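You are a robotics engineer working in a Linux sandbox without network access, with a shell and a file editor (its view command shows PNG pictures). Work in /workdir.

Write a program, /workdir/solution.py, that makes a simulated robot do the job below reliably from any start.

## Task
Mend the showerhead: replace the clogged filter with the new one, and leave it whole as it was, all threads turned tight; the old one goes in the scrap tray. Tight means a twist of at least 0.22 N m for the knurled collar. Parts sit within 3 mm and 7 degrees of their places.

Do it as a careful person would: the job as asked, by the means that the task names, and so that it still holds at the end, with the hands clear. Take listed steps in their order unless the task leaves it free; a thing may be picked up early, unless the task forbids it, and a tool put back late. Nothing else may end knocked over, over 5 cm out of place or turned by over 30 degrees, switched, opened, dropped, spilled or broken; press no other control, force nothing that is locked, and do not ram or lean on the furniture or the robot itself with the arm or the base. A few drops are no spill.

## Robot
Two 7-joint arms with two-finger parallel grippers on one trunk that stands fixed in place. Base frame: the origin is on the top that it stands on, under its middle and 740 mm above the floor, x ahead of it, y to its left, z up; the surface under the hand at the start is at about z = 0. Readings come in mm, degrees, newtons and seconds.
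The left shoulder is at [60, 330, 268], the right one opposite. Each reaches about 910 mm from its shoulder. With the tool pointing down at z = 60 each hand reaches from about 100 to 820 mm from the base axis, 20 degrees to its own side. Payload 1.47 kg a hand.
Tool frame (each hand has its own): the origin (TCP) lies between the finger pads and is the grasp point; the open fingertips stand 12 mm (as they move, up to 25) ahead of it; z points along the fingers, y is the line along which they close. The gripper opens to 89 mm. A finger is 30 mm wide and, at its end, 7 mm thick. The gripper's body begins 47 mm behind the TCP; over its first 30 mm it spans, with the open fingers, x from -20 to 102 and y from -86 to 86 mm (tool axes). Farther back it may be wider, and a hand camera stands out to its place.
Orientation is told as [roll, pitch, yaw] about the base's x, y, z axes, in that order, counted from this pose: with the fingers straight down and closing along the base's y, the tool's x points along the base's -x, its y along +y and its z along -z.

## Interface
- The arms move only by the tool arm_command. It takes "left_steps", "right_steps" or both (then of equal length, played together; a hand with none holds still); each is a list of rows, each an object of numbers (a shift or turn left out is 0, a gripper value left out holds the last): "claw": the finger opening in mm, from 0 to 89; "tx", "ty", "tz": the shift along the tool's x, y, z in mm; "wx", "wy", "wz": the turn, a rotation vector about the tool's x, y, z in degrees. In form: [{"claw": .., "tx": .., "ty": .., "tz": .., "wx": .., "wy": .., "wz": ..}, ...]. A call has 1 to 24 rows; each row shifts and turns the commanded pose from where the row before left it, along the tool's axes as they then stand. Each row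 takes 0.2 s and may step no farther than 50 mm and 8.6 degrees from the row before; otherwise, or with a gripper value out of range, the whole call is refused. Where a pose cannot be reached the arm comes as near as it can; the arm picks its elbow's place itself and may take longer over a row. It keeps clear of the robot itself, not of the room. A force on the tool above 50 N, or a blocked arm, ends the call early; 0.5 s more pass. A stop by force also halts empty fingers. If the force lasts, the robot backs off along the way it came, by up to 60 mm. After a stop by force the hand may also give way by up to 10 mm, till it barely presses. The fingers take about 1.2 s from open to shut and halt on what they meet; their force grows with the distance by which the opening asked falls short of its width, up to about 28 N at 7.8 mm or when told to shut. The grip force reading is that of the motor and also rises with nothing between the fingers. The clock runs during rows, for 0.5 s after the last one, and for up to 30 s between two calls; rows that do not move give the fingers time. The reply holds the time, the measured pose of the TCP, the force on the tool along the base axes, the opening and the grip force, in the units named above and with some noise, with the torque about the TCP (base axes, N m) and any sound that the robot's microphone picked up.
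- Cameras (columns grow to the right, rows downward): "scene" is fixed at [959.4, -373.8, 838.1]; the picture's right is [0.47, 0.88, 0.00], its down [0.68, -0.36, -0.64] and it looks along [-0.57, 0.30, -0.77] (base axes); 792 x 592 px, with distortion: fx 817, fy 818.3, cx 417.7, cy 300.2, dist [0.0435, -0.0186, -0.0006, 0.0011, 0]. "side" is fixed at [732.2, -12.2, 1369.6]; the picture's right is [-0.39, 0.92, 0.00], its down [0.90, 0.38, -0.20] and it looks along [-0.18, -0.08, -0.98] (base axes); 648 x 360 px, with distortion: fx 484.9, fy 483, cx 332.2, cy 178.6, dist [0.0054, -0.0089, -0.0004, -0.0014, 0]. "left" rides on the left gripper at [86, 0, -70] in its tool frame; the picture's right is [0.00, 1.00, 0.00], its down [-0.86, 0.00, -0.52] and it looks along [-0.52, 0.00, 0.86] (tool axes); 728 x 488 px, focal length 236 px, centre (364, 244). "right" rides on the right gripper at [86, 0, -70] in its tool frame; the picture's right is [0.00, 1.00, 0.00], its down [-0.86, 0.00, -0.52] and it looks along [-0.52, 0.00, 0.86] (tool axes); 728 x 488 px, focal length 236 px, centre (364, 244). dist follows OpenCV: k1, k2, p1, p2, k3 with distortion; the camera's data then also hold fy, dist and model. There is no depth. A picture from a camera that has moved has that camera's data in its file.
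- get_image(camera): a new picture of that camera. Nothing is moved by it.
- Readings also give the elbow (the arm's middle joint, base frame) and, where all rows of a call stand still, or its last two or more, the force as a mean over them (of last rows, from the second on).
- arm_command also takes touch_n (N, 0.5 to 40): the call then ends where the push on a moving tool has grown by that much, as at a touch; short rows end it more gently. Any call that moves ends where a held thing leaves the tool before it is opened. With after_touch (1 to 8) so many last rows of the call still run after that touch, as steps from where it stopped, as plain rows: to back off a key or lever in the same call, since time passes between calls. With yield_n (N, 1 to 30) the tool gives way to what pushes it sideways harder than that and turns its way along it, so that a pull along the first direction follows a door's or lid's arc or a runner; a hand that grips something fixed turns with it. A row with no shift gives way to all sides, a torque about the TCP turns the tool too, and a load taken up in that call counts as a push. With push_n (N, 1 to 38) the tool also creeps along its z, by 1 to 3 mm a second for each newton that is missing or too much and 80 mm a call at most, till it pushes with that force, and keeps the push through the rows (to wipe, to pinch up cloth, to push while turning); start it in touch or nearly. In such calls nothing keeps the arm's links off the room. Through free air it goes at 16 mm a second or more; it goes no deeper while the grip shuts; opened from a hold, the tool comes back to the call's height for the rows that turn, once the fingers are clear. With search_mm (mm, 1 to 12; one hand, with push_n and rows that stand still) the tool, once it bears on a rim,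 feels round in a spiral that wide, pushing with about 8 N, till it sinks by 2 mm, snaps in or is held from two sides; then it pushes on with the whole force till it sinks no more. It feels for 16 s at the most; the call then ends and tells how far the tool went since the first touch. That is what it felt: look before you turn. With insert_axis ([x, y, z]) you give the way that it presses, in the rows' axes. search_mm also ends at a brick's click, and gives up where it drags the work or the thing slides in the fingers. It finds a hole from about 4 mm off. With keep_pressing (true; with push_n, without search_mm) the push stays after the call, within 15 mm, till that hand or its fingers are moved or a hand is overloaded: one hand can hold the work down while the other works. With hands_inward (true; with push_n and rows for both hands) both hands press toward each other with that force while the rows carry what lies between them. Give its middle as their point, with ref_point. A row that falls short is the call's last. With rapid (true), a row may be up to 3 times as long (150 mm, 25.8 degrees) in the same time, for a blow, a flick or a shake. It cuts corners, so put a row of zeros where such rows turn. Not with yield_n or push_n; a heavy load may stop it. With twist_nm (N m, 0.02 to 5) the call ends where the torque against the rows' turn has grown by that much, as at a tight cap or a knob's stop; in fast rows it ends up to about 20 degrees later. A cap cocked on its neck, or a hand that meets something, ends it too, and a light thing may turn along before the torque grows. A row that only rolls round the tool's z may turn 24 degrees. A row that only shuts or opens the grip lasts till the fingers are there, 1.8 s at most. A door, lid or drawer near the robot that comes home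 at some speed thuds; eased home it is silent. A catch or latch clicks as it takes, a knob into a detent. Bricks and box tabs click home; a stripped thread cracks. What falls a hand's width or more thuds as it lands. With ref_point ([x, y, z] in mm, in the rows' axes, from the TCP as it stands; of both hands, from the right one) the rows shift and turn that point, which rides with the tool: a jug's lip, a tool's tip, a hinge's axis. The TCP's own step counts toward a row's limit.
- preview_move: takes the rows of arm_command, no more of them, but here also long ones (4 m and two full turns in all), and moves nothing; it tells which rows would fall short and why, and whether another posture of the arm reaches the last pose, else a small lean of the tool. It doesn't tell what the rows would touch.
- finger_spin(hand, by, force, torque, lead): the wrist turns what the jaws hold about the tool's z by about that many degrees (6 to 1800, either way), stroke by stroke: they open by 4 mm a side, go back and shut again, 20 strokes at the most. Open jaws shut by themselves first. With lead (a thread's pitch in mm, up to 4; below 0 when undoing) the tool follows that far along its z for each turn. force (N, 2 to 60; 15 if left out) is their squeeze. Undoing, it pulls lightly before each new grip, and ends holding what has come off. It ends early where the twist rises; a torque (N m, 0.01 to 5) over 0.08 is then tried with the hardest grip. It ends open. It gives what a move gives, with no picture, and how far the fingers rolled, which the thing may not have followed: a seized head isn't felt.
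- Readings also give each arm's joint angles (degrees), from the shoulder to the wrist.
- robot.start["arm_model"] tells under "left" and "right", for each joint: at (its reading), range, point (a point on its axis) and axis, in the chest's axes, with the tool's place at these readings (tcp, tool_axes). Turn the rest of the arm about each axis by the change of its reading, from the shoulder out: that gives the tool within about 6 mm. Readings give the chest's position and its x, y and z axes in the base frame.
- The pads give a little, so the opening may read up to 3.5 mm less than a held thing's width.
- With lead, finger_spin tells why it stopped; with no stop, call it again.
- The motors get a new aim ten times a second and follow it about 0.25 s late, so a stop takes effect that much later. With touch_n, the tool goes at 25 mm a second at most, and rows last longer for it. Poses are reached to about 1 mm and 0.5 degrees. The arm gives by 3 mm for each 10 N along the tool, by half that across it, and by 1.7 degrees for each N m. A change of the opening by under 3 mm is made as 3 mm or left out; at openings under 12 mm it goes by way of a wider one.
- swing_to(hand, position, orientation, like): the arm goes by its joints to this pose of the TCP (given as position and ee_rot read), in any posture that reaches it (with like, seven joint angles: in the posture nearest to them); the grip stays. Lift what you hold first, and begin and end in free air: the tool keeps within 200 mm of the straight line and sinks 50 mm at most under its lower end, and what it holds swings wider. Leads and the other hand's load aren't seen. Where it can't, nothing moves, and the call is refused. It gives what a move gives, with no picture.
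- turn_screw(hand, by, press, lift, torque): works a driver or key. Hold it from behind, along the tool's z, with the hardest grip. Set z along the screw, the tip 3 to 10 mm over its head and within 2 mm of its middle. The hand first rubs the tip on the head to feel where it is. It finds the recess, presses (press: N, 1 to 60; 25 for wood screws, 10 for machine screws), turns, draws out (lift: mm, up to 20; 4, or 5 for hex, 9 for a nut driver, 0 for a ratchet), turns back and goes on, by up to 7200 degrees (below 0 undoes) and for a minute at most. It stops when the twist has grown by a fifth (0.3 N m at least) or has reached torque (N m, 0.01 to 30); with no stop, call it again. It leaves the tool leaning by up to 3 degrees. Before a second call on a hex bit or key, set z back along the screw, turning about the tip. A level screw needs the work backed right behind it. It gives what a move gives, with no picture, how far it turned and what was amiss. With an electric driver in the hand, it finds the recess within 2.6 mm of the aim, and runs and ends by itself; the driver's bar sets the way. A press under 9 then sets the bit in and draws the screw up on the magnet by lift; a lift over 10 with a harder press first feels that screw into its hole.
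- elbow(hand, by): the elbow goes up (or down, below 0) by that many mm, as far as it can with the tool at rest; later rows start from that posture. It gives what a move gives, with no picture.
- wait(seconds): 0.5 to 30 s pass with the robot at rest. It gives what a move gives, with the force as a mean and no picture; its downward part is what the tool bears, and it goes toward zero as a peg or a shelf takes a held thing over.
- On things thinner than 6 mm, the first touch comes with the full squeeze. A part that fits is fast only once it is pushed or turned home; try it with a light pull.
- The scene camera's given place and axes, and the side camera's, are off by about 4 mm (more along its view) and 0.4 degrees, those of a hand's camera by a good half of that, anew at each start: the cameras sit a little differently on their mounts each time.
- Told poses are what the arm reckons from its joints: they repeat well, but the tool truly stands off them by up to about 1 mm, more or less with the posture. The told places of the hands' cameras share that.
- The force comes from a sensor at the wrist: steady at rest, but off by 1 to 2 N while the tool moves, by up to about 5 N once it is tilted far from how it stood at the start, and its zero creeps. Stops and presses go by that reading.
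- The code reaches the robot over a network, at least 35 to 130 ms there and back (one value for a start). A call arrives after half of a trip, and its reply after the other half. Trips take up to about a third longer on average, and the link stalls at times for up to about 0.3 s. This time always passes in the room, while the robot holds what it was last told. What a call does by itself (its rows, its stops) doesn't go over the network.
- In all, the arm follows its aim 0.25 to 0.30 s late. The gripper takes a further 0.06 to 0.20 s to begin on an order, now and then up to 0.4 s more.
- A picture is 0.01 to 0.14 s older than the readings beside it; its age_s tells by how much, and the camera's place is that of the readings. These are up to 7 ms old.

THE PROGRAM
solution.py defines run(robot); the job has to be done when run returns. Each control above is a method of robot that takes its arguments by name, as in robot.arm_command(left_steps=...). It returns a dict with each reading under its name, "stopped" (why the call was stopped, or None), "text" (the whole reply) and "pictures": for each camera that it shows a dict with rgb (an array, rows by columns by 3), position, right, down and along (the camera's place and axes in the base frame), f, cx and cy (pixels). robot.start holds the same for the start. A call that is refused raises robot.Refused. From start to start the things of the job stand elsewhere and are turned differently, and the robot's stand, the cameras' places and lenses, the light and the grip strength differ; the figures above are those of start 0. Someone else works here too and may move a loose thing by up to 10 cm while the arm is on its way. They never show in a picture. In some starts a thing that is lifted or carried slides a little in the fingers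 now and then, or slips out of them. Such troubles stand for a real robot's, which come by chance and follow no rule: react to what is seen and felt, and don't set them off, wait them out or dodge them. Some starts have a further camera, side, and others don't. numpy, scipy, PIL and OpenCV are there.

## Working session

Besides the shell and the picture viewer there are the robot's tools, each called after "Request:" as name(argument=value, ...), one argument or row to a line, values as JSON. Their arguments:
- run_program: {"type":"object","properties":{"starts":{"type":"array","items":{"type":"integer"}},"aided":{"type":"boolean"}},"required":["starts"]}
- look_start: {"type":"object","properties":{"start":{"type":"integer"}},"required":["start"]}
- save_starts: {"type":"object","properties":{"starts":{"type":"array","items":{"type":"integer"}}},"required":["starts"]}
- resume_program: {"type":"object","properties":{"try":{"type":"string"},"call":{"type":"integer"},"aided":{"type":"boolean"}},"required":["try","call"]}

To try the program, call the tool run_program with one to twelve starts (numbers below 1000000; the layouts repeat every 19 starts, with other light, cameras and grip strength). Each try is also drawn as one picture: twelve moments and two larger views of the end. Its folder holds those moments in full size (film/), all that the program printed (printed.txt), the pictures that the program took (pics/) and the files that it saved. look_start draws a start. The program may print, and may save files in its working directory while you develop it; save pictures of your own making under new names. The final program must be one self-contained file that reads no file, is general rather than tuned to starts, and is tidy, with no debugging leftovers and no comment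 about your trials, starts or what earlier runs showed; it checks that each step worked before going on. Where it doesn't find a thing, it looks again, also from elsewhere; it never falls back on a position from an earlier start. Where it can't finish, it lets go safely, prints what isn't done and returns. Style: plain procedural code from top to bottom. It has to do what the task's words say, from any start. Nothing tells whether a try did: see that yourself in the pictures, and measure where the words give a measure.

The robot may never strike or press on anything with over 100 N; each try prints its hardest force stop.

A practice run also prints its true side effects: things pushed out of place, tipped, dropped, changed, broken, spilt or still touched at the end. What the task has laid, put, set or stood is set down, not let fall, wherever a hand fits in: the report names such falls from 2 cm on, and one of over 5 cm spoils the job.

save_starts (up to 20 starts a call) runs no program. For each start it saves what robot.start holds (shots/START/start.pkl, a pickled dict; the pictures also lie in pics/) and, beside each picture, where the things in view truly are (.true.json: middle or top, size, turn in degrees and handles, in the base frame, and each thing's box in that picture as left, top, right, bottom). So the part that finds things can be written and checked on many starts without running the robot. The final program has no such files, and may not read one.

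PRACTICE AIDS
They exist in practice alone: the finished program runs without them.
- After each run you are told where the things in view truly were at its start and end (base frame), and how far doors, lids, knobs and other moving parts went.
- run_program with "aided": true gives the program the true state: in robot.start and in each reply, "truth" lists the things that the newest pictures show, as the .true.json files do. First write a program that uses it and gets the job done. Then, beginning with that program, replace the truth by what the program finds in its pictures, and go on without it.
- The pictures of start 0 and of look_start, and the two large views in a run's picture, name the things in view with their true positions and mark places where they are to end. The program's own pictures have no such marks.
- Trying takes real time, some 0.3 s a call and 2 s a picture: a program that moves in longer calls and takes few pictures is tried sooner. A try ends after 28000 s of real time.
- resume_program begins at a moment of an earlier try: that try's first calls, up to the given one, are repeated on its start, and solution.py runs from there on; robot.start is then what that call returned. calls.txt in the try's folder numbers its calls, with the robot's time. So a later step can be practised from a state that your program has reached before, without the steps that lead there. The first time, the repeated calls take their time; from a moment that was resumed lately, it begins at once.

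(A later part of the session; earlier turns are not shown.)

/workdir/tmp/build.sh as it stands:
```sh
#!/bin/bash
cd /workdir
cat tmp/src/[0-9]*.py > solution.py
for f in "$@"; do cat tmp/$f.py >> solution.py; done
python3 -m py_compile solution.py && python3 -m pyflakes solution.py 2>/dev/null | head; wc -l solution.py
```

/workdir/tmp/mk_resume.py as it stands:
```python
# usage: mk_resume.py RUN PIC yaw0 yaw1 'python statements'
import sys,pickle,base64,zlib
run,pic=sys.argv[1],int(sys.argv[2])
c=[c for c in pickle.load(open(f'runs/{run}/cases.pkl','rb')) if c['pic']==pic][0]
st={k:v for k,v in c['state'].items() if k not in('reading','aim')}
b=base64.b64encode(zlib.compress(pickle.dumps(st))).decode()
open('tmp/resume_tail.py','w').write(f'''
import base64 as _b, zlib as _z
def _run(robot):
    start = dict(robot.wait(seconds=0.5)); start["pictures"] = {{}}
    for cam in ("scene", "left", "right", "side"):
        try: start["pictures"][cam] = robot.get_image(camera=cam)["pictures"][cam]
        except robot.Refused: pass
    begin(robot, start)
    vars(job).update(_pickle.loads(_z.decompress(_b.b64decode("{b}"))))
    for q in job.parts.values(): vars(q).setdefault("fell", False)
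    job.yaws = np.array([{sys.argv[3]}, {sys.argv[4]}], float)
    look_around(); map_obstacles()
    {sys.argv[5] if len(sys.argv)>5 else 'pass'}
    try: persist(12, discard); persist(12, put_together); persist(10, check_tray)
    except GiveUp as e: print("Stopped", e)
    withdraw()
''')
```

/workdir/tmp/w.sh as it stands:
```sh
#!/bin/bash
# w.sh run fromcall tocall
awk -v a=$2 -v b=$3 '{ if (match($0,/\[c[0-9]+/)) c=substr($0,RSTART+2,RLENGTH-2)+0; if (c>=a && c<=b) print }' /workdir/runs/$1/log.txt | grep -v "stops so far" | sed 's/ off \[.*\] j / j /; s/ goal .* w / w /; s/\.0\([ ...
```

```bash
cd /workdir && cat tmp/src/70_job.py; cat tmp/debug_tail.py; cat tmp/slip_tail.py
```

```text
# ---------------------------------------------------------------- the collar's thread

def turning_pose(yaw, lower=0.0):
    shape = SHAPES["collar"]
    return poses_at(job.head + (job.collar_height + shape.grip + fingertip(shape.width) - lower) * UP, 0, yaw)[0]


def choose_hand():
    """Picks the hand that works at the showerhead, and the yaws between which it has room to turn the collar."""
    yaws, options = np.arange(0, 360, 10), []
    for hand in SHOULDER:
        job.hand = hand
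        poses = np.array([turning_pose(yaw) for yaw in yaws])
        above = np.maximum(*(pose_costs(hand, raised(poses, z), 76, ("head",)) for z in (27, 65)))
        costs = np.maximum(pose_costs(hand, poses, STROKE_OPENING, ("head",)), above)
        errands = sum(min(choose_grasp(name, goal, hands)[0], 80)
                      for name, goal, hands in (("old filter", "tray", [hand]), ("new filter", "head", SHOULDER)))
        cramped = job.wall is not None and job.wall[3] - SHOULDER[hand] @ job.wall[:3] < 200
        costs += abs(wrapped(yaws - bearing(SHOULDER[hand] - job.head))) / 200 + 2 * cramped
        for stroke, penalty in ((120, 0), (90, 4), (60, 10), (40, 20)):
            for i, yaw in enumerate(yaws):
                window = np.roll(costs, -i)[:stroke // 10 + 1]
                options.append((window.max() + window.mean() + penalty + errands / 5, hand, yaw, stroke, above))
    cost, job.hand, yaw, stroke, above = min(options, key=lambda option: option[0])
    if cost >= BLOCKED:
        look_toward(job.hand, job.head)
        look_around()
        map_obstacles()
        raise Trouble("neither hand has room to turn the collar")
    job.yaws = np.array([yaw, yaw + stroke], float)
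    job.view_yaws = [end + way * 10 * np.cumprod(above[(int(end) // 10 + way * np.arange(1, 7)) % 36] < 2.5).sum()
                     for end, way in zip(job.yaws, (-1, 1))]
    for part in job.parts.values():
        part.yaw = job.yaws.mean()


def reach_collar(yaw):
    pose = turning_pose(yaw)
    set_jaws(job.hand, STROKE_OPENING)
    travel(job.hand, raised(pose, 55), pose)
    if move(job.hand, pose, step=5, touch_n=6):
        raise Trouble("the fingers met something on the way to the collar")


def grip_collar(yaw):
    """Opens the jaws around the collar, turns them to a yaw and shuts them. Gives the twist read while open."""
    move(job.hand, turning_pose(yaw), claw=STROKE_OPENING)
    rest = job.reading[job.hand + "_torque"][2]
    if abs(set_jaws(job.hand, 0) - SHAPES["collar"].width) > 4:
        lose("collar", "was not between the jaws")
    return rest


def unscrew():
    """Undoes the collar stroke by stroke until a light pull lifts it, and keeps it in the hand."""
    (low, high), hand, collar = job.yaws, job.hand, job.parts["collar"]
    rise_per_stroke = THREAD_PITCH * (high - low) / 360
    reach_collar(low)
    for _ in range(int(2600 / (high - low))):
        grip_collar(low)
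        job.collar_height = min(job.collar_height + rise_per_stroke, THREAD_START)
        move(hand, turning_pose(high))
        if job.collar_height > THREAD_START - 1 and not move(hand, turning_pose(high, -10), step=2, touch_n=5):
            shape = SHAPES["collar"]
            collar.where, collar.hand, collar.width, collar.yaw, collar.by_ends = "hand", hand, shape.width, high, False
            collar.centre, collar.axis = (fingertip(shape.width) + shape.grip) * UP, -UP
            job.collar_height = THREAD_START
            return rise(hand)
    raise Trouble("the collar does not come off")


def screw_on():
    """Turns the collar down until the twist rises, then tightens it in small steps, reading the twist after each."""
    (low, high), hand = job.yaws, job.hand
    reach_collar(high)
    for _ in range(int(1900 / (high - low))):
        grip_collar(high)
        end = turning_pose(low, 1 + THREAD_PITCH * (high - low) / 360)
        stopped = move(hand, turning_pose(high, 1), end, twist_nm=0.28)
        descent = THREAD_PITCH * wrapped(high - job.aim[hand][5]) / 360
        job.collar_height = max(job.collar_height - descent, SHAPES["collar"].seat)
        job.parts["collar"].centre = seat_of("collar")
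        if stopped:
            break
    rest, twists = grip_collar(high), [0, 0]
    for yaw in np.arange(high - 3, low, -3):
        move(hand, turning_pose(yaw))
        twists.append(abs(job.reading[hand + "_torque"][2] - rest))
        if min(twists[-2:]) > TIGHT:
            break
    set_jaws(hand, STROKE_OPENING)
    rise(hand)
    return sorted(twists)[-2]


def collar_is_down():
    """Whether the collar has made all the turns of its thread, or else is seen where it sat at first."""
    seat = SHAPES["collar"].seat
    places = job.head + np.outer(np.arange(seat - 3, THREAD_START + 3, 0.5), UP)
    score, centre, _ = best_fit(close_look(job.hand, "collar"), "collar", [(places, UP)], (0.5, 0.5, 3, 1, 1, 1))
    return job.collar_height < seat + 1 or score > 0.35 and centre[2] < seat + 2


def put_together():
    """Puts the parts in from the bottom up and tightens the collar. Those above a part that is amiss go aside first."""
    for i, name in enumerate(STACK):
        if not has_arrived(name, "head"):
            for upper in STACK[:i:-1]:
                if job.parts[upper].where == "head":
                    bring(upper, "table")
            bring(name, "head")
    twist = screw_on()
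    if twist < 0.3 or not collar_is_down():
        unscrew()
        raise Trouble("the collar did not get tight on its seat")
    print(f"The collar is tightened with {twist:.2f} N m.")


# ---------------------------------------------------------------- the job

def discard():
    """Gets the clogged filter into the tray. If it is lost on the way and does not show, that is put off."""
    part = job.parts["old filter"]
    try:
        bring("old filter", "tray")
    except GiveUp:
        if part.where != "lost":
            raise
        part.searches = 0


def check_tray():
    """Makes sure that the clogged filter is in the scrap tray, which may have been moved since."""
    tray = find_tray(look_around(), job.tray, 144)
    if job.parts["old filter"].where == "tray" and tray is not None and np.linalg.norm((tray - job.tray)[:2]) > 25:
        job.tray = tray
        lose("old filter", "may have been moved with the scrap tray")
    bring("old filter", "tray")


def begin(robot, start):
    vars(job).clear()
    job.robot, job.reading, job.dice, job.doubt = robot, dict(start), np.random.default_rng(0), 0
    job.hand = job.head = job.tray = job.leaflet = job.wall = None
    job.collar_height = SHAPES["collar"].seat
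    job.parts = {name: SimpleNamespace(where="head", centre=None, axis=UP, yaw=0, by_ends=False, fell=False, misses=[],
                                       searches=0) for name in SHAPES}
    job.parts["new filter"].where = "lost"
    job.cells, job.mat, job.spoiled = cell_centres(), np.zeros((CELLS, CELLS), bool), []
    job.cameras, job.aim, job.mount, job.unreached = list(start["pictures"]), {}, {}, {"left": [], "right": []}
    for hand in SHOULDER:
        pose, picture = tool_pose(hand), start["pictures"][hand]
        axes = np.array([picture["right"], picture["down"], picture["along"]])
        job.mount[hand] = (picture["position"] - pose[:3]) @ tool_axes(pose), axes @ tool_axes(pose)
        job.aim[hand] = pose


def get_clear():
    """Opens empty jaws that are shut on something, and takes both hands up from the parts."""
    for hand in SHOULDER:
        if not held_by(hand) and job.reading[hand + "_finger_force"] > 8 and job.reading[hand + "_width"] > 4:
            set_jaws(hand, min(job.reading[hand + "_width"] + 12, 89))
        if job.head is not None:
            rise(hand)


def persist(tries, step, *arguments):
    """Does a step, and after any trouble gets clear and does it again, each time less bound to its first choices."""
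    for attempt in range(tries):
        job.doubt = attempt / 2
        try:
            if attempt:
                get_clear()
            return step(*arguments)
        except Trouble as trouble:
            print(f"Trouble: {trouble}.")
            reason = trouble
    raise GiveUp(reason)


def withdraw():
    """Sets down what a hand still holds, and takes both hands high up."""
    for hand in SHOULDER:
        name = held_by(hand)
        try:
            if name:
                persist(3, bring, name, "table")
        except GiveUp:
            if held_by(hand):
                leave(name, "lost")
                move(hand, raised(job.aim[hand], -job.aim[hand][2]), step=5, touch_n=4)
                set_jaws(hand, opening_for(name))
    persist(3, get_clear)
    for hand in SHOULDER:
        if job.aim[hand][2] < 280:
            look_toward(hand, job.head)


def run(robot):
    begin(robot, robot.start)
    steps = [("finding the showerhead and the tray", 1, survey, robot.start),
             ("finding the new filter", 3, search, "new filter"),
             ("choosing a hand", 4, choose_hand),
             ("measuring the showerhead", 3, calibrate),
             ("taking the collar off", 15, bring, "collar", "table"),
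             ("taking the spray face off", 15, bring, "face", "table"),
             ("taking the diffuser disc off", 15, bring, "disc", "table"),
             ("taking the clogged filter out", 15, discard),
             ("putting the showerhead together with the new filter", 30, put_together),
             ("getting the clogged filter into the scrap tray", 10, check_tray)]
    try:
        while steps:
            persist(*steps[0][1:])
            steps.pop(0)
    except Exception as reason:
        print(f"Stopped: {reason}. Not done: {'; '.join(step[0] for step in steps)}.")
    try:
        withdraw()
    except Exception as reason:
        print(f"The hands are not clear: {reason}.")
    if not steps:
        print("The new filter is in, the showerhead is whole and tight, and the clogged filter is in the scrap tray.")


# ================================================================ development logging only
import time as _time, builtins as _bi
_LOG = []
def print(*a):
    _LOG.append(" ".join(map(str, a)))
    if str(a[0]).startswith(("Stopped", "The ", "END")): _bi.print(*a)
_NAMES = {"collar": "knurled collar", "face": "spray face", "disc": "diffuser disc", "old filter": "clogged filter", "new filter": "new filter"}
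_D = SimpleNamespace(truth=[], pics=0, calls=0, score=0, t=0)
def _true(name):
    for t in _D.truth:
        if t["name"] == _NAMES[name]: return t
def _tt(name):
    t = _true(name)
    return "" if t is None else f"TRUE {t['centre']} tilt {t['tilt']} yaw {t['yaw']}"
def _f(v, n=1): return np.round(np.asarray(v, float), n).tolist()
class _Robot:
    def __init__(self, robot): self._r = robot; self.start = robot.start; self.Refused = robot.Refused
    def __getattr__(self, name):
        def call(**k):
            r = getattr(self._r, name)(**k); _D.calls += 1; _D.t = r.get("t", _D.t)
            if name == "get_image": _D.pics += 1; _D.truth = r.get("truth", [])
            if name == "preview_move" and "every row" not in r["text"]: print("      preview:", r["text"][:300].replace("\n", " "))
            ex = {k: v for k, v in r.items() if not k.startswith(("left_", "right_", "chest", "text", "truth", "pictures", "stopped", "t")) and "allow" not in k and "stops so far" not in k}
            if ex and name not in ("preview_move", "elbow") and "as much as was asked" not in str(ex): print("      extra:", name, str(ex)[:300])
            return r
        return call
def _wrap(fn, before=None, after=None):
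    old = globals()[fn]
    def new(*a, **k):
        if before: before(*a, **k)
        r = old(*a, **k)
        if after: after(r, *a, **k)
        return r
    new.__name__ = fn; globals()[fn] = new
def _tag(): return f"[c{_D.calls} p{_D.pics} t{_D.t:.0f}]"
def _bf(r, *a, **k): _D.scores = getattr(_D, "scores", []) + [round(float(r[0]), 2)]
_wrap("best_fit", after=_bf)
def _sc():
    s, _D.scores = getattr(_D, "scores", []), []
    return s
def _s0(*a, **k): _sc()
def _sight(r, name, hand, reach, least=0):
    p = job.parts[name]; print("   sight", _tag(), name, hand, _sc(), p.where, _f(p.centre), _f(p.axis, 2), _tt(name))
_wrap("sight", _s0, _sight)
_wrap("lose", lambda name, why: print("   LOSE", _tag(), name, why, _sc(), _f(job.parts[name].centre), _tt(name)))
def _cg0(name, view): _sc(); _D.prev = job.parts[name].centre.copy(), job.parts[name].axis.copy()
def _cg(r, name, view):
    p = job.parts[name]; print("   grip ", _tag(), name, _sc(), "in hand", _f(p.centre), round(upright_pitch(p.axis), 1), "change", _f(p.centre - _D.prev[0]), "->", _f(part_pose(name)[0]), _tt(name))
_wrap("check_grip", _cg0, _cg)
_wrap("persist", lambda n, step, *a: print("==", _tag(), step.__name__, [x for x in a if isinstance(x, str)], "cpu", round(_time.process_time())))
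_wrap("travel", after=lambda r, hand, goal, then=None: print("   travel", _tag(), hand, _f(goal, 0), "off", _f(tool_pose(hand) - job.aim[hand]), "j", _f(job.reading[hand + "_joint angles"], 0), "elb", round(np.linalg.norm(job.reading[hand + "_elbow"] - arm_model(hand, job.aim[hand][None])[0][0, 0, :3]))))
_wrap("make_way", after=lambda r, hand, path: print("   make_way", hand, _f(job.aim[hand], 0), "j", _f(job.reading[hand + "_joint angles"], 0), "elb", job.reading[hand + "_elbow"]))
_wrap("choose_hand", after=lambda r: print("   hand", job.hand, job.yaws, _f(job.view_yaws)))
_wrap("survey", after=lambda r, s: print("   head", _f(job.head), "tray", _f(job.tray), "leaflet", None if job.leaflet is None else _f(job.leaflet), job.cameras))
_wrap("calibrate", _s0, lambda r: print("   head", _f(job.head), "error", _f(job.mount[job.hand][0], 2), _sc(), _tt("face")))
_wrap("spot_part", after=lambda r, name, v, near: print("   spot", _tag(), name, round(float(r[0]), 2), r[1] is not None and (_f(r[1]), _f(r[2], 2))))
def _mv(r, hand, *c, **k):
    if k.get("touch_n") or (k.get("twist_nm") and r):
        n = held_by(hand)
        print("      move", _tag(), r, _f(tool_pose(hand)), "goal", _f(c[-1]), "F", job.reading[hand + "_wrist_force"], "T", job.reading[hand + "_torque"], "w", job.reading[hand + "_width"], _f(part_pose(n)[0]) if n else "")
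_wrap("move", after=_mv)
import pickle as _pickle, copy as _copy
_D.cases = []
def _case(r, hand, subject):
    state = {k: _copy.deepcopy(getattr(job, k, None)) for k in ("parts", "head", "tray", "leaflet", "mount", "aim", "collar_height", "hand")}
    state["reading"] = {k: v for k, v in job.reading.items() if k.startswith(("left_", "right_"))}
    _D.cases.append(dict(pic=_D.pics, hand=hand, subject=subject, state=state, truth=_D.truth))
_wrap("close_look", after=_case)
_wrap("collar_is_down", _s0, lambda r: print("   down", r, _sc(), job.collar_height, _D.last[1].round(1), _tt("collar"), _tt("face")))
_wrap("best_fit", after=lambda r, *a, **k: setattr(_D, "last", r))
_wrap("grip_collar", after=lambda r, yaw: print("      stroke", _tag(), _f(tool_pose(job.hand)), "aim", _f(job.aim[job.hand][:3]), "F", job.reading[job.hand + "_wrist_force"], "w", job.reading[job.hand + "_width"]) if getattr(_D, "strokes", 0) else 0)
_run = run
def run(robot):
    try:
        _run(_Robot(robot))
    finally:
        print("END", _tag(), "cpu", round(_time.process_time()))
        _pickle.dump(_D.cases, open("cases.pkl", "wb"))
        open("log.txt", "w").write("\n".join(_LOG) + "\n")
_wrap("find_tray", after=lambda r, *a, **k: print("   tray", _tag(), None if r is None else _f(r), "was", None if job.tray is None else _f(job.tray), [t.get("top") for t in _D.truth if t["name"] == "scrap tray"]))
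import traceback as _tb
_persist0 = persist
def persist(*a):
    try: return _persist0(*a)
    except (GiveUp, Trouble): raise
    except Exception:
        print("Traceback", _tb.format_exc()); raise
def _fo(hand, route):
    name = held_by(hand); w = job.reading[hand + "_width"]; pose = job.aim[hand]
    low = lowest_finger(pose, w); load = None
    if name:
        c, a = part_pose(name); low = min(low, c[2] - support(name, a)); load = job.parts[name].centre + body_points(name, job.parts[name].axis)
    if job.head is None: return
    costs = pose_costs(hand, between(route, 10, 5), w, load=load)
    if low < clear_height(pose) - 5 or costs.max() >= 5:
        print("   ROUTE not clear?", _tag(), hand, name, "low", round(float(low)), "blocked", int((costs >= BLOCKED).sum()), "max", _f(costs[costs < BLOCKED].max(initial=0)), [_f(p, 0) for p in route])
_wrap("follow", _fo)
_wrap("pull_out", lambda n: print("   spot PULL", _tag(), n, _f(job.parts[n].centre), _f(job.parts[n].axis, 2)), lambda r, n: print("   spot PULLED", _tag(), r, _f(job.parts[n].centre), _f(job.parts[n].axis, 2), _tt(n)))


# ================================================================ practice only: let held parts slip at random moments
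_rng = np.random.default_rng(int(_time.time()))
_D.slips, SLIPS, CHANCE = 0, 4, 0.13
_call0 = call
def call(control, **k):
    if _D.calls > 800 and not getattr(_D, "cut", 0):
        _D.cut = 1; raise GiveUp("too many calls")
    for hand in SHOULDER:
        name, rows = held_by(hand), k.get(hand + "_steps")
        if control == "arm_command" and name and rows and len(rows) > 1 and "claw" not in rows[0] and _D.slips < SLIPS and _rng.random() < CHANCE:
            n = int(_rng.integers(1, len(rows) + 1))
            z = part_pose(name)[0][2] - sum(r.get("tz", 0) for r in rows[:n])
            rest = SHAPES[name].seat + 6 * (name == "collar") if np.linalg.norm((part_pose(name)[0] - job.head)[:2]) < 20 else SHAPES[name].height / 2
            if z > rest + 10 or not k.get("touch_n") and abs(job.aim[hand][4]) > 5:
                _D.slips += 1
                rows = [dict(r) for r in rows[:n]]; rows[-1]["claw"] = job.parts[name].width + 8
                _call0(control, **{**k, hand + "_steps": rows})
                reply = _call0(control, **{hand + "_steps": [{"claw": 0.0}]})
                print("TEST SLIP", _tag(), name, _f(part_pose(name)[0], 0), "pitch", round(tool_pose(hand)[4]), "w", job.reading[hand + "_width"])
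                return {**reply, "stopped": "the held thing left the tool"}
    return _call0(control, **k)
```

```bash
cd /workdir && python3 tmp/mk_resume.py 038_start38 52 160 280 'p=job.parts["face"]; p.where,p.centre,p.axis,p.misses,p.searches="lost",np.array([390.5,-65.8,218.7]),UP,[np.array([390.5,-65.8,218.7])],0' && tmp/build.sh debug_tail resume_tail; sed -n 255,266p runs/038_start38/calls.txt | cut -c1-200
```

```text
1880 solution.py
255 463.1 s get_image
256 465.7 s arm_command
257 467.5 s arm_command
258 468.7 s preview_move
259 471.4 s arm_command
260 473.0 s arm_command
261 475.6 s wait
262 477.4 s arm_command
263 478.6 s arm_command
264 479.4 s preview_move
265 481.6 s arm_command
266 482.7 s wait
```

Request:
resume_program(
  try="038_start38",
  call=262,
  aided=true,
)

```text
start 38: the program ran to its end; ended at 861 s after 229 calls; force stops 0; side effects: none; picture: runs/046_start38/film.png
truly, at the start (base frame, mm): new filter middle [269.0, -78.0, 30.0], turned 75.0 degrees; spray face middle [400.0, -75.0, 96.0], turned 0.0 degrees; knurled collar middle [400.0, -75.0, 79.0], turned 0.0 degrees; scrap tray top [696.0, -2.0, 4.0], turned -7.0 degrees; leaflet middle [284.0, 122.0, 133.0], turned 6.0 degrees; scrap tray middle [696.0, -2.0, 14.0], turned -7.0 degrees; tape measure middle [681.0, 295.0, 33.0], turned 87.0 degrees
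truly, at the end (base frame, mm): new filter middle [401.0, -75.0, 74.0], turned 74.0 degrees; diffuser disc middle [401.0, -76.0, 102.0], turned -1.0 degrees; spray face middle [406.0, -13.0, 20.0], turned 175.0 degrees; knurled collar middle [497.0, -170.0, 10.0], turned 115.0 degrees; clogged filter middle [695.0, -3.0, 34.0], turned 0.0 degrees; scrap tray top [696.0, -2.0, 4.0], turned -7.0 degrees; tape measure middle [681.0, 295.0, 33.0], turned 87.0 degrees; leaflet middle [284.0, 122.0, 133.0], turned 6.0 degrees; scrap tray middle [696.0, -2.0, 14.0], turned -7.0 degrees
truly, parts that move: small spray bottle trigger turns from 0 (shut) to 20 (open) degrees: -0 at the start, -0 to -0 on the way, -0 at the end
Stopped the face was not found
END [c229 p88 t861] cpu 175
```

```bash
cd /workdir && tmp/w.sh 046_start38 0 400 220 | head -120
```

```text
== [c9 p8 t478] discard [] cpu 3
== [c9 p8 t478] put_together [] cpu 3
travel [c12 p8 t485] right [400,-76,153,0,0,300] j [12,-3,25,133,2,50,-85] elb 6
LOSE [c14 p9 t486] face is not where it was expected [0.13,0.16] [400.3,-75.5,96.2] TRUE [406,-13,20] tilt 164 yaw 175.0
spot [c18 p13 t486] face 0.37 ([408,-11,15.2],[0,0,1])
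travel [c21 p13 t499] right [408,-11,153,0,0,260] j [16,6,27,123,-4,51,-35] elb 14
sight [c23 p14 t500] face right [0.86] table [406.9,-10.5,15.2] [-0,-0,-1] TRUE [406,-13,20] tilt 164 yaw 175.0
spot PULL [c27 p18 t500] face [406.9,-10.5,15.2] [-0,-0,-1]
spot PULLED [c27 p18 t500] False [406.9,-10.5,15.2] [-0,-0,-1] TRUE [406,-13,20] tilt 164 yaw 175.0
LOSE [c27 p18 t500] face cannot be taken where it seems to be [] [406.9,-10.5,15.2] TRUE [406,-13,20] tilt 164 yaw 175.0
Trouble: the face cannot be taken where it seems to be.
travel [c30 p18 t509] right [400,-76,153,0,0,320] j [12,-3,25,133,2,50,-105] elb 7
LOSE [c32 p19 t510] face is not where it was expected [0.1,0.19] [400.3,-75.5,96.2] TRUE [406,-13,20] tilt 164 yaw 175.0
travel [c34 p19 t515] left [460,80,420,0,0,-113] j [40,2,-9,83,0,95,99] elb 1
travel [c36 p19 t520] right [610,-180,340,0,0,161] j [7,20,11,73,-4,88,36] elb 12
spot [c40 p23 t520] face 0.43 ([390,5,23.6],[-0.7,0.7,-0.1])
make_way left [560,230,420,-0,0,-118] j [26,11,-18,72,3,97,72] elb [160,299.1,546]
travel [c46 p23 t536] right [390,5,153,0,0,280] j [17,6,29,124,-4,51,-52] elb 15
sight [c48 p24 t537] face right [0.89] table [407.4,-10.8,15.2] [0,0,-1] TRUE [406,-13,20] tilt 164 yaw 175.0
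spot PULL [c52 p28 t537] face [407.4,-10.8,15.2] [0,0,-1]
spot PULLED [c52 p28 t537] False [407.4,-10.8,15.2] [0,0,-1] TRUE [406,-13,20] tilt 164 yaw 175.0
LOSE [c52 p28 t537] face cannot be taken where it seems to be [] [407.4,-10.8,15.2] TRUE [406,-13,20] tilt 164 yaw 175.0
Trouble: the face cannot be taken where it seems to be.
travel [c54 p28 t544] left [510,130,420,0,0,-134] j [34,6,-10,78,1,96,69] elb 4
make_way left [660,280,340,0,-0,-126] j [15,30,-17,60,8,92,54] elb [246.2,296,498.1]
travel [c59 p28 t551] right [460,-80,340,0,0,-143] j [9,-2,22,100,1,81,-5] elb 2
spot [c63 p32 t551] face 0.27 ([83,-305,15.2],[0,0,1])
travel [c65 p32 t562] left [460,130,420,0,0,-120] j [35,-4,-8,89,-1,94,87] elb 2
travel [c67 p32 t565] right [510,-130,340,0,0,147] j [6,3,18,95,-1,82,57] elb 4
spot [c71 p36 t565] face 0.42 ([392,4,23.6],[-0.7,0.7,-0.1])
travel [c74 p36 t579] right [392,4,153,0,0,280] j [17,6,28,124,-4,51,-52] elb 14
sight [c76 p37 t580] face right [0.89] table [407.4,-10.7,15.2] [0,0,-1] TRUE [406,-13,20] tilt 164 yaw 175.0
spot PULL [c80 p41 t580] face [407.4,-10.7,15.2] [0,0,-1]
spot PULLED [c80 p41 t580] False [407.4,-10.7,15.2] [0,0,-1] TRUE [406,-13,20] tilt 164 yaw 175.0
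LOSE [c80 p41 t580] face cannot be taken where it seems to be [] [407.4,-10.7,15.2] TRUE [406,-13,20] tilt 164 yaw 175.0
Trouble: the face cannot be taken where it seems to be.
travel [c83 p41 t588] right [400,-76,153,0,0,320] j [12,-3,25,133,2,50,-104] elb 6
LOSE [c85 p42 t590] face is not where it was expected [0.1,0.22] [400.3,-75.5,96.2] TRUE [406,-13,20] tilt 164 yaw 175.0
travel [c87 p42 t594] left [560,80,340,0,0,-76] j [38,18,-14,77,4,86,128] elb 14
make_way left [560,230,420,0,0,-118] j [24,10,-15,73,3,97,72] elb [158.8,301,547.1]
travel [c93 p42 t604] right [610,-130,340,0,0,115] j [11,24,13,67,-6,89,88] elb 15
spot [c97 p46 t604] face 0.37 ([391,5,23.6],[-0.7,0.7,-0.1])
travel [c101 p46 t619] right [391,5,153,0,0,280] j [13,7,33,123,-5,52,-51] elb 18
sight [c103 p47 t620] face right [0.89] table [407.6,-10.5,15.2] [-0,0,-1] TRUE [406,-13,20] tilt 164 yaw 175.0
spot PULL [c107 p51 t620] face [407.6,-10.5,15.2] [-0,0,-1]
spot PULLED [c107 p51 t620] False [407.6,-10.5,15.2] [-0,0,-1] TRUE [406,-13,20] tilt 164 yaw 175.0
LOSE [c107 p51 t620] face cannot be taken where it seems to be [] [407.6,-10.5,15.2] TRUE [406,-13,20] tilt 164 yaw 175.0
Trouble: the face cannot be taken where it seems to be.
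travel [c111 p51 t633] right [400,-76,153,0,0,100] j [11,-3,25,133,2,50,116] elb 7
LOSE [c113 p52 t634] face is not where it was expected [0.18,0.29] [400.3,-75.5,96.2] TRUE [406,-13,20] tilt 164 yaw 175.0
travel [c115 p52 t639] left [610,80,340,0,0,-76] j [34,30,-15,59,7,92,124] elb 17
travel [c117 p52 t642] right [560,-130,340,0,0,88] j [6,13,18,83,-4,85,116] elb 15
spot [c121 p56 t642] face 0.57 ([13,238,23.6],[0.38,0.92,-0.1])
travel [c124 p56 t654] left [610,130,340,0,0,-140] j [25,24,-7,67,3,89,58] elb 8
travel [c127 p56 t658] right [260,-30,340,0,0,125] j [28,-25,22,121,9,83,102] elb 55
spot [c131 p60 t658] face 0.34 ([-290,-275,23.6],[0.38,-0.92,-0.1])
ROUTE not clear? [c133 p60 t666] right None low 323 blocked 0 max 7.6 [[260,-30,339,-0,0,-235],[-0,-127,339,-0,0,-87],[-260,-223,125,0,0,60]]
travel [c135 p60 t677] right [-260,-223,125,0,0,60] j [132,-19,31,152,13,45,-89] elb 49
sight [c137 p61 t678] face right [0.46,0.48] table [-314.4,-291.4,23.6] [-0,-1,-0.1] TRUE [406,-13,20] tilt 164 yaw 175.0
ROUTE not clear? [c139 p61 t684] right None low 105 blocked 0 max 6.1 [[-260,-223,125,0,-0,60],[-246,-165,125,0,-15,-36],[-314,-284,125,0,-30,-90],[-314,-284,100,0,-30,-90]]
travel [c141 p61 t691] right [-314,-284,100,0,-30,-90] j [112,4,48,138,31,54,48] elb 15
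sight [c143 p62 t692] face right [0.3,0.56] table [-299.4,-314.8,23.6] [-0.98,-0.06,-0.19] TRUE [406,-13,20] tilt 164 yaw 175.0
Trouble: the face lies otherwise than was thought.
ROUTE not clear? [c146 p62 t698] right None low 73 blocked 0 max 5.3 [[-315,-284,100,-0,-30,-90],[-307,-294,102,-0,-35,-88],[-300,-305,102,0,-40,-87]]
travel [c147 p62 t701] right [-300,-305,102,0,-40,-87] j [110,8,47,138,35,61,41] elb 28
sight [c149 p63 t702] face right [0.32,0.33] table [-301.3,-290.7,23.5] [-0.99,0,-0.11] TRUE [406,-13,20] tilt 164 yaw 175.0
Trouble: the face lies otherwise than was thought.
Trouble: the right hand finds no way to [-301. -302.  102.    0.   45.  -90.].
ROUTE not clear? [c152 p63 t710] right None low 75 blocked 0 max 5.2 [[-300,-305,102,0,-40,-87],[-301,-294,102,0,-35,-88],[-301,-283,102,0,-30,-90]]
travel [c153 p63 t713] right [-301,-283,102,0,-30,-90] j [110,1,48,140,33,56,46] elb 4
sight [c155 p64 t714] face right [0.43,0.7] table [-294.8,-316,22.2] [-0.98,0,-0.19] TRUE [406,-13,20] tilt 164 yaw 175.0
Trouble: the face lies otherwise than was thought.
Trouble: the right hand finds no way to [-295. -326.  102.    0.  -40.   90.].
ROUTE not clear? [c158 p64 t722] right None low 75 blocked 0 max 6.1 [[-301,-283,102,0,-30,-90],[-298,-295,102,0,-30,-90],[-295,-308,102,0,-30,-90]]
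travel [c159 p64 t724] right [-295,-308,102,0,-30,-90] j [111,-3,50,143,38,56,45] elb 11
sight [c161 p65 t726] face right [0.67] table [-292.6,-327.3,23.6] [-0.99,-0.01,-0.13] TRUE [406,-13,20] tilt 164 yaw 175.0
move [c163 p65 t731] False [-292.8,-319.6,36.7,-0.3,-29.9,-89.4] w 49.6 
sight [c165 p66 t732] face right [0.1] table [-292.6,-327.3,23.6] [-0.99,-0.01,-0.13] TRUE [406,-13,20] tilt 164 yaw 175.0
LOSE [c167 p66 t736] face was not between the jaws [] [-292.6,-327.3,23.6] TRUE [406,-13,20] tilt 164 yaw 175.0
Trouble: the face was not between the jaws.
travel [c170 p66 t740] left [560,80,340,0,0,-160] j [28,17,-2,77,1,86,46] elb 2
ROUTE not clear? [c171 p66 t740] right None low 75 blocked 0 max 6.4 [[-293,-320,102,0,-30,-90],[-14,-205,470,0,-15,-76],[410,-80,470,0,0,-264],[410,-80,340,0,0,-264]]
travel [c173 p66 t750] right [410,-80,340,0,0,96] j [57,-10,-20,109,-3,81,122] elb 17
spot [c177 p70 t750] face 0.3 ([109,211,23.6],[0.38,0.92,-0.1])
travel [c181 p70 t765] right [400,-76,153,0,0,180] j [65,-3,-28,133,-2,50,38] elb 7
LOSE [c183 p71 t766] face is not where it was expected [0.15,0.27] [400.3,-75.5,96.2] TRUE [406,-13,20] tilt 164 yaw 175.0
travel [c185 p71 t771] left [510,80,340,0,0,-109] j [34,7,-5,90,1,83,99] elb 2
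travel [c187 p71 t775] right [260,-30,340,0,0,135] j [68,-24,-10,121,-4,82,105] elb 23
spot [c191 p75 t775] face 0.37 ([-17,238,23.6],[0.38,0.92,-0.1])
travel [c196 p75 t791] right [400,-76,153,0,0,320] j [95,-5,-58,133,-6,50,-98] elb 22
LOSE [c198 p76 t792] face is not where it was expected [0.13,0.2] [400.3,-75.5,96.2] TRUE [406,-13,20] tilt 164 yaw 175.0
travel [c200 p76 t797] left [610,80,340,0,0,-68] j [31,29,-11,59,5,92,134] elb 12
travel [c204 p76 t808] right [660,-180,340,0,0,39] j [33,38,-37,50,22,97,145] elb 38
spot [c208 p80 t808] face 0.39 ([8,255,23.6],[0.38,0.92,-0.1])
travel [c212 p80 t826] left [560,130,340,0,0,67] j [8,13,16,83,-3,85,-89] elb 12
travel [c214 p80 t831] right [360,-80,340,0,0,176] j [60,-18,-17,116,-5,81,49] elb 29
spot [c218 p84 t831] face 0.35 ([697,296,23.6],[-0.92,0.38,-0.1])
travel [c222 p84 t848] left [560,130,340,0,0,-101] j [22,12,0,83,0,84,101] elb 1
travel [c224 p84 t853] right [610,-180,340,0,0,-40] j [40,23,-34,73,13,88,-132] elb 38
spot [c228 p88 t853] face 0.26 ([73,-283,23.6],[0,0.99,-0.1])
Stopped the face was not found
== [c229 p88 t861] get_clear [] cpu 175
END [c229 p88 t861] cpu 175
```

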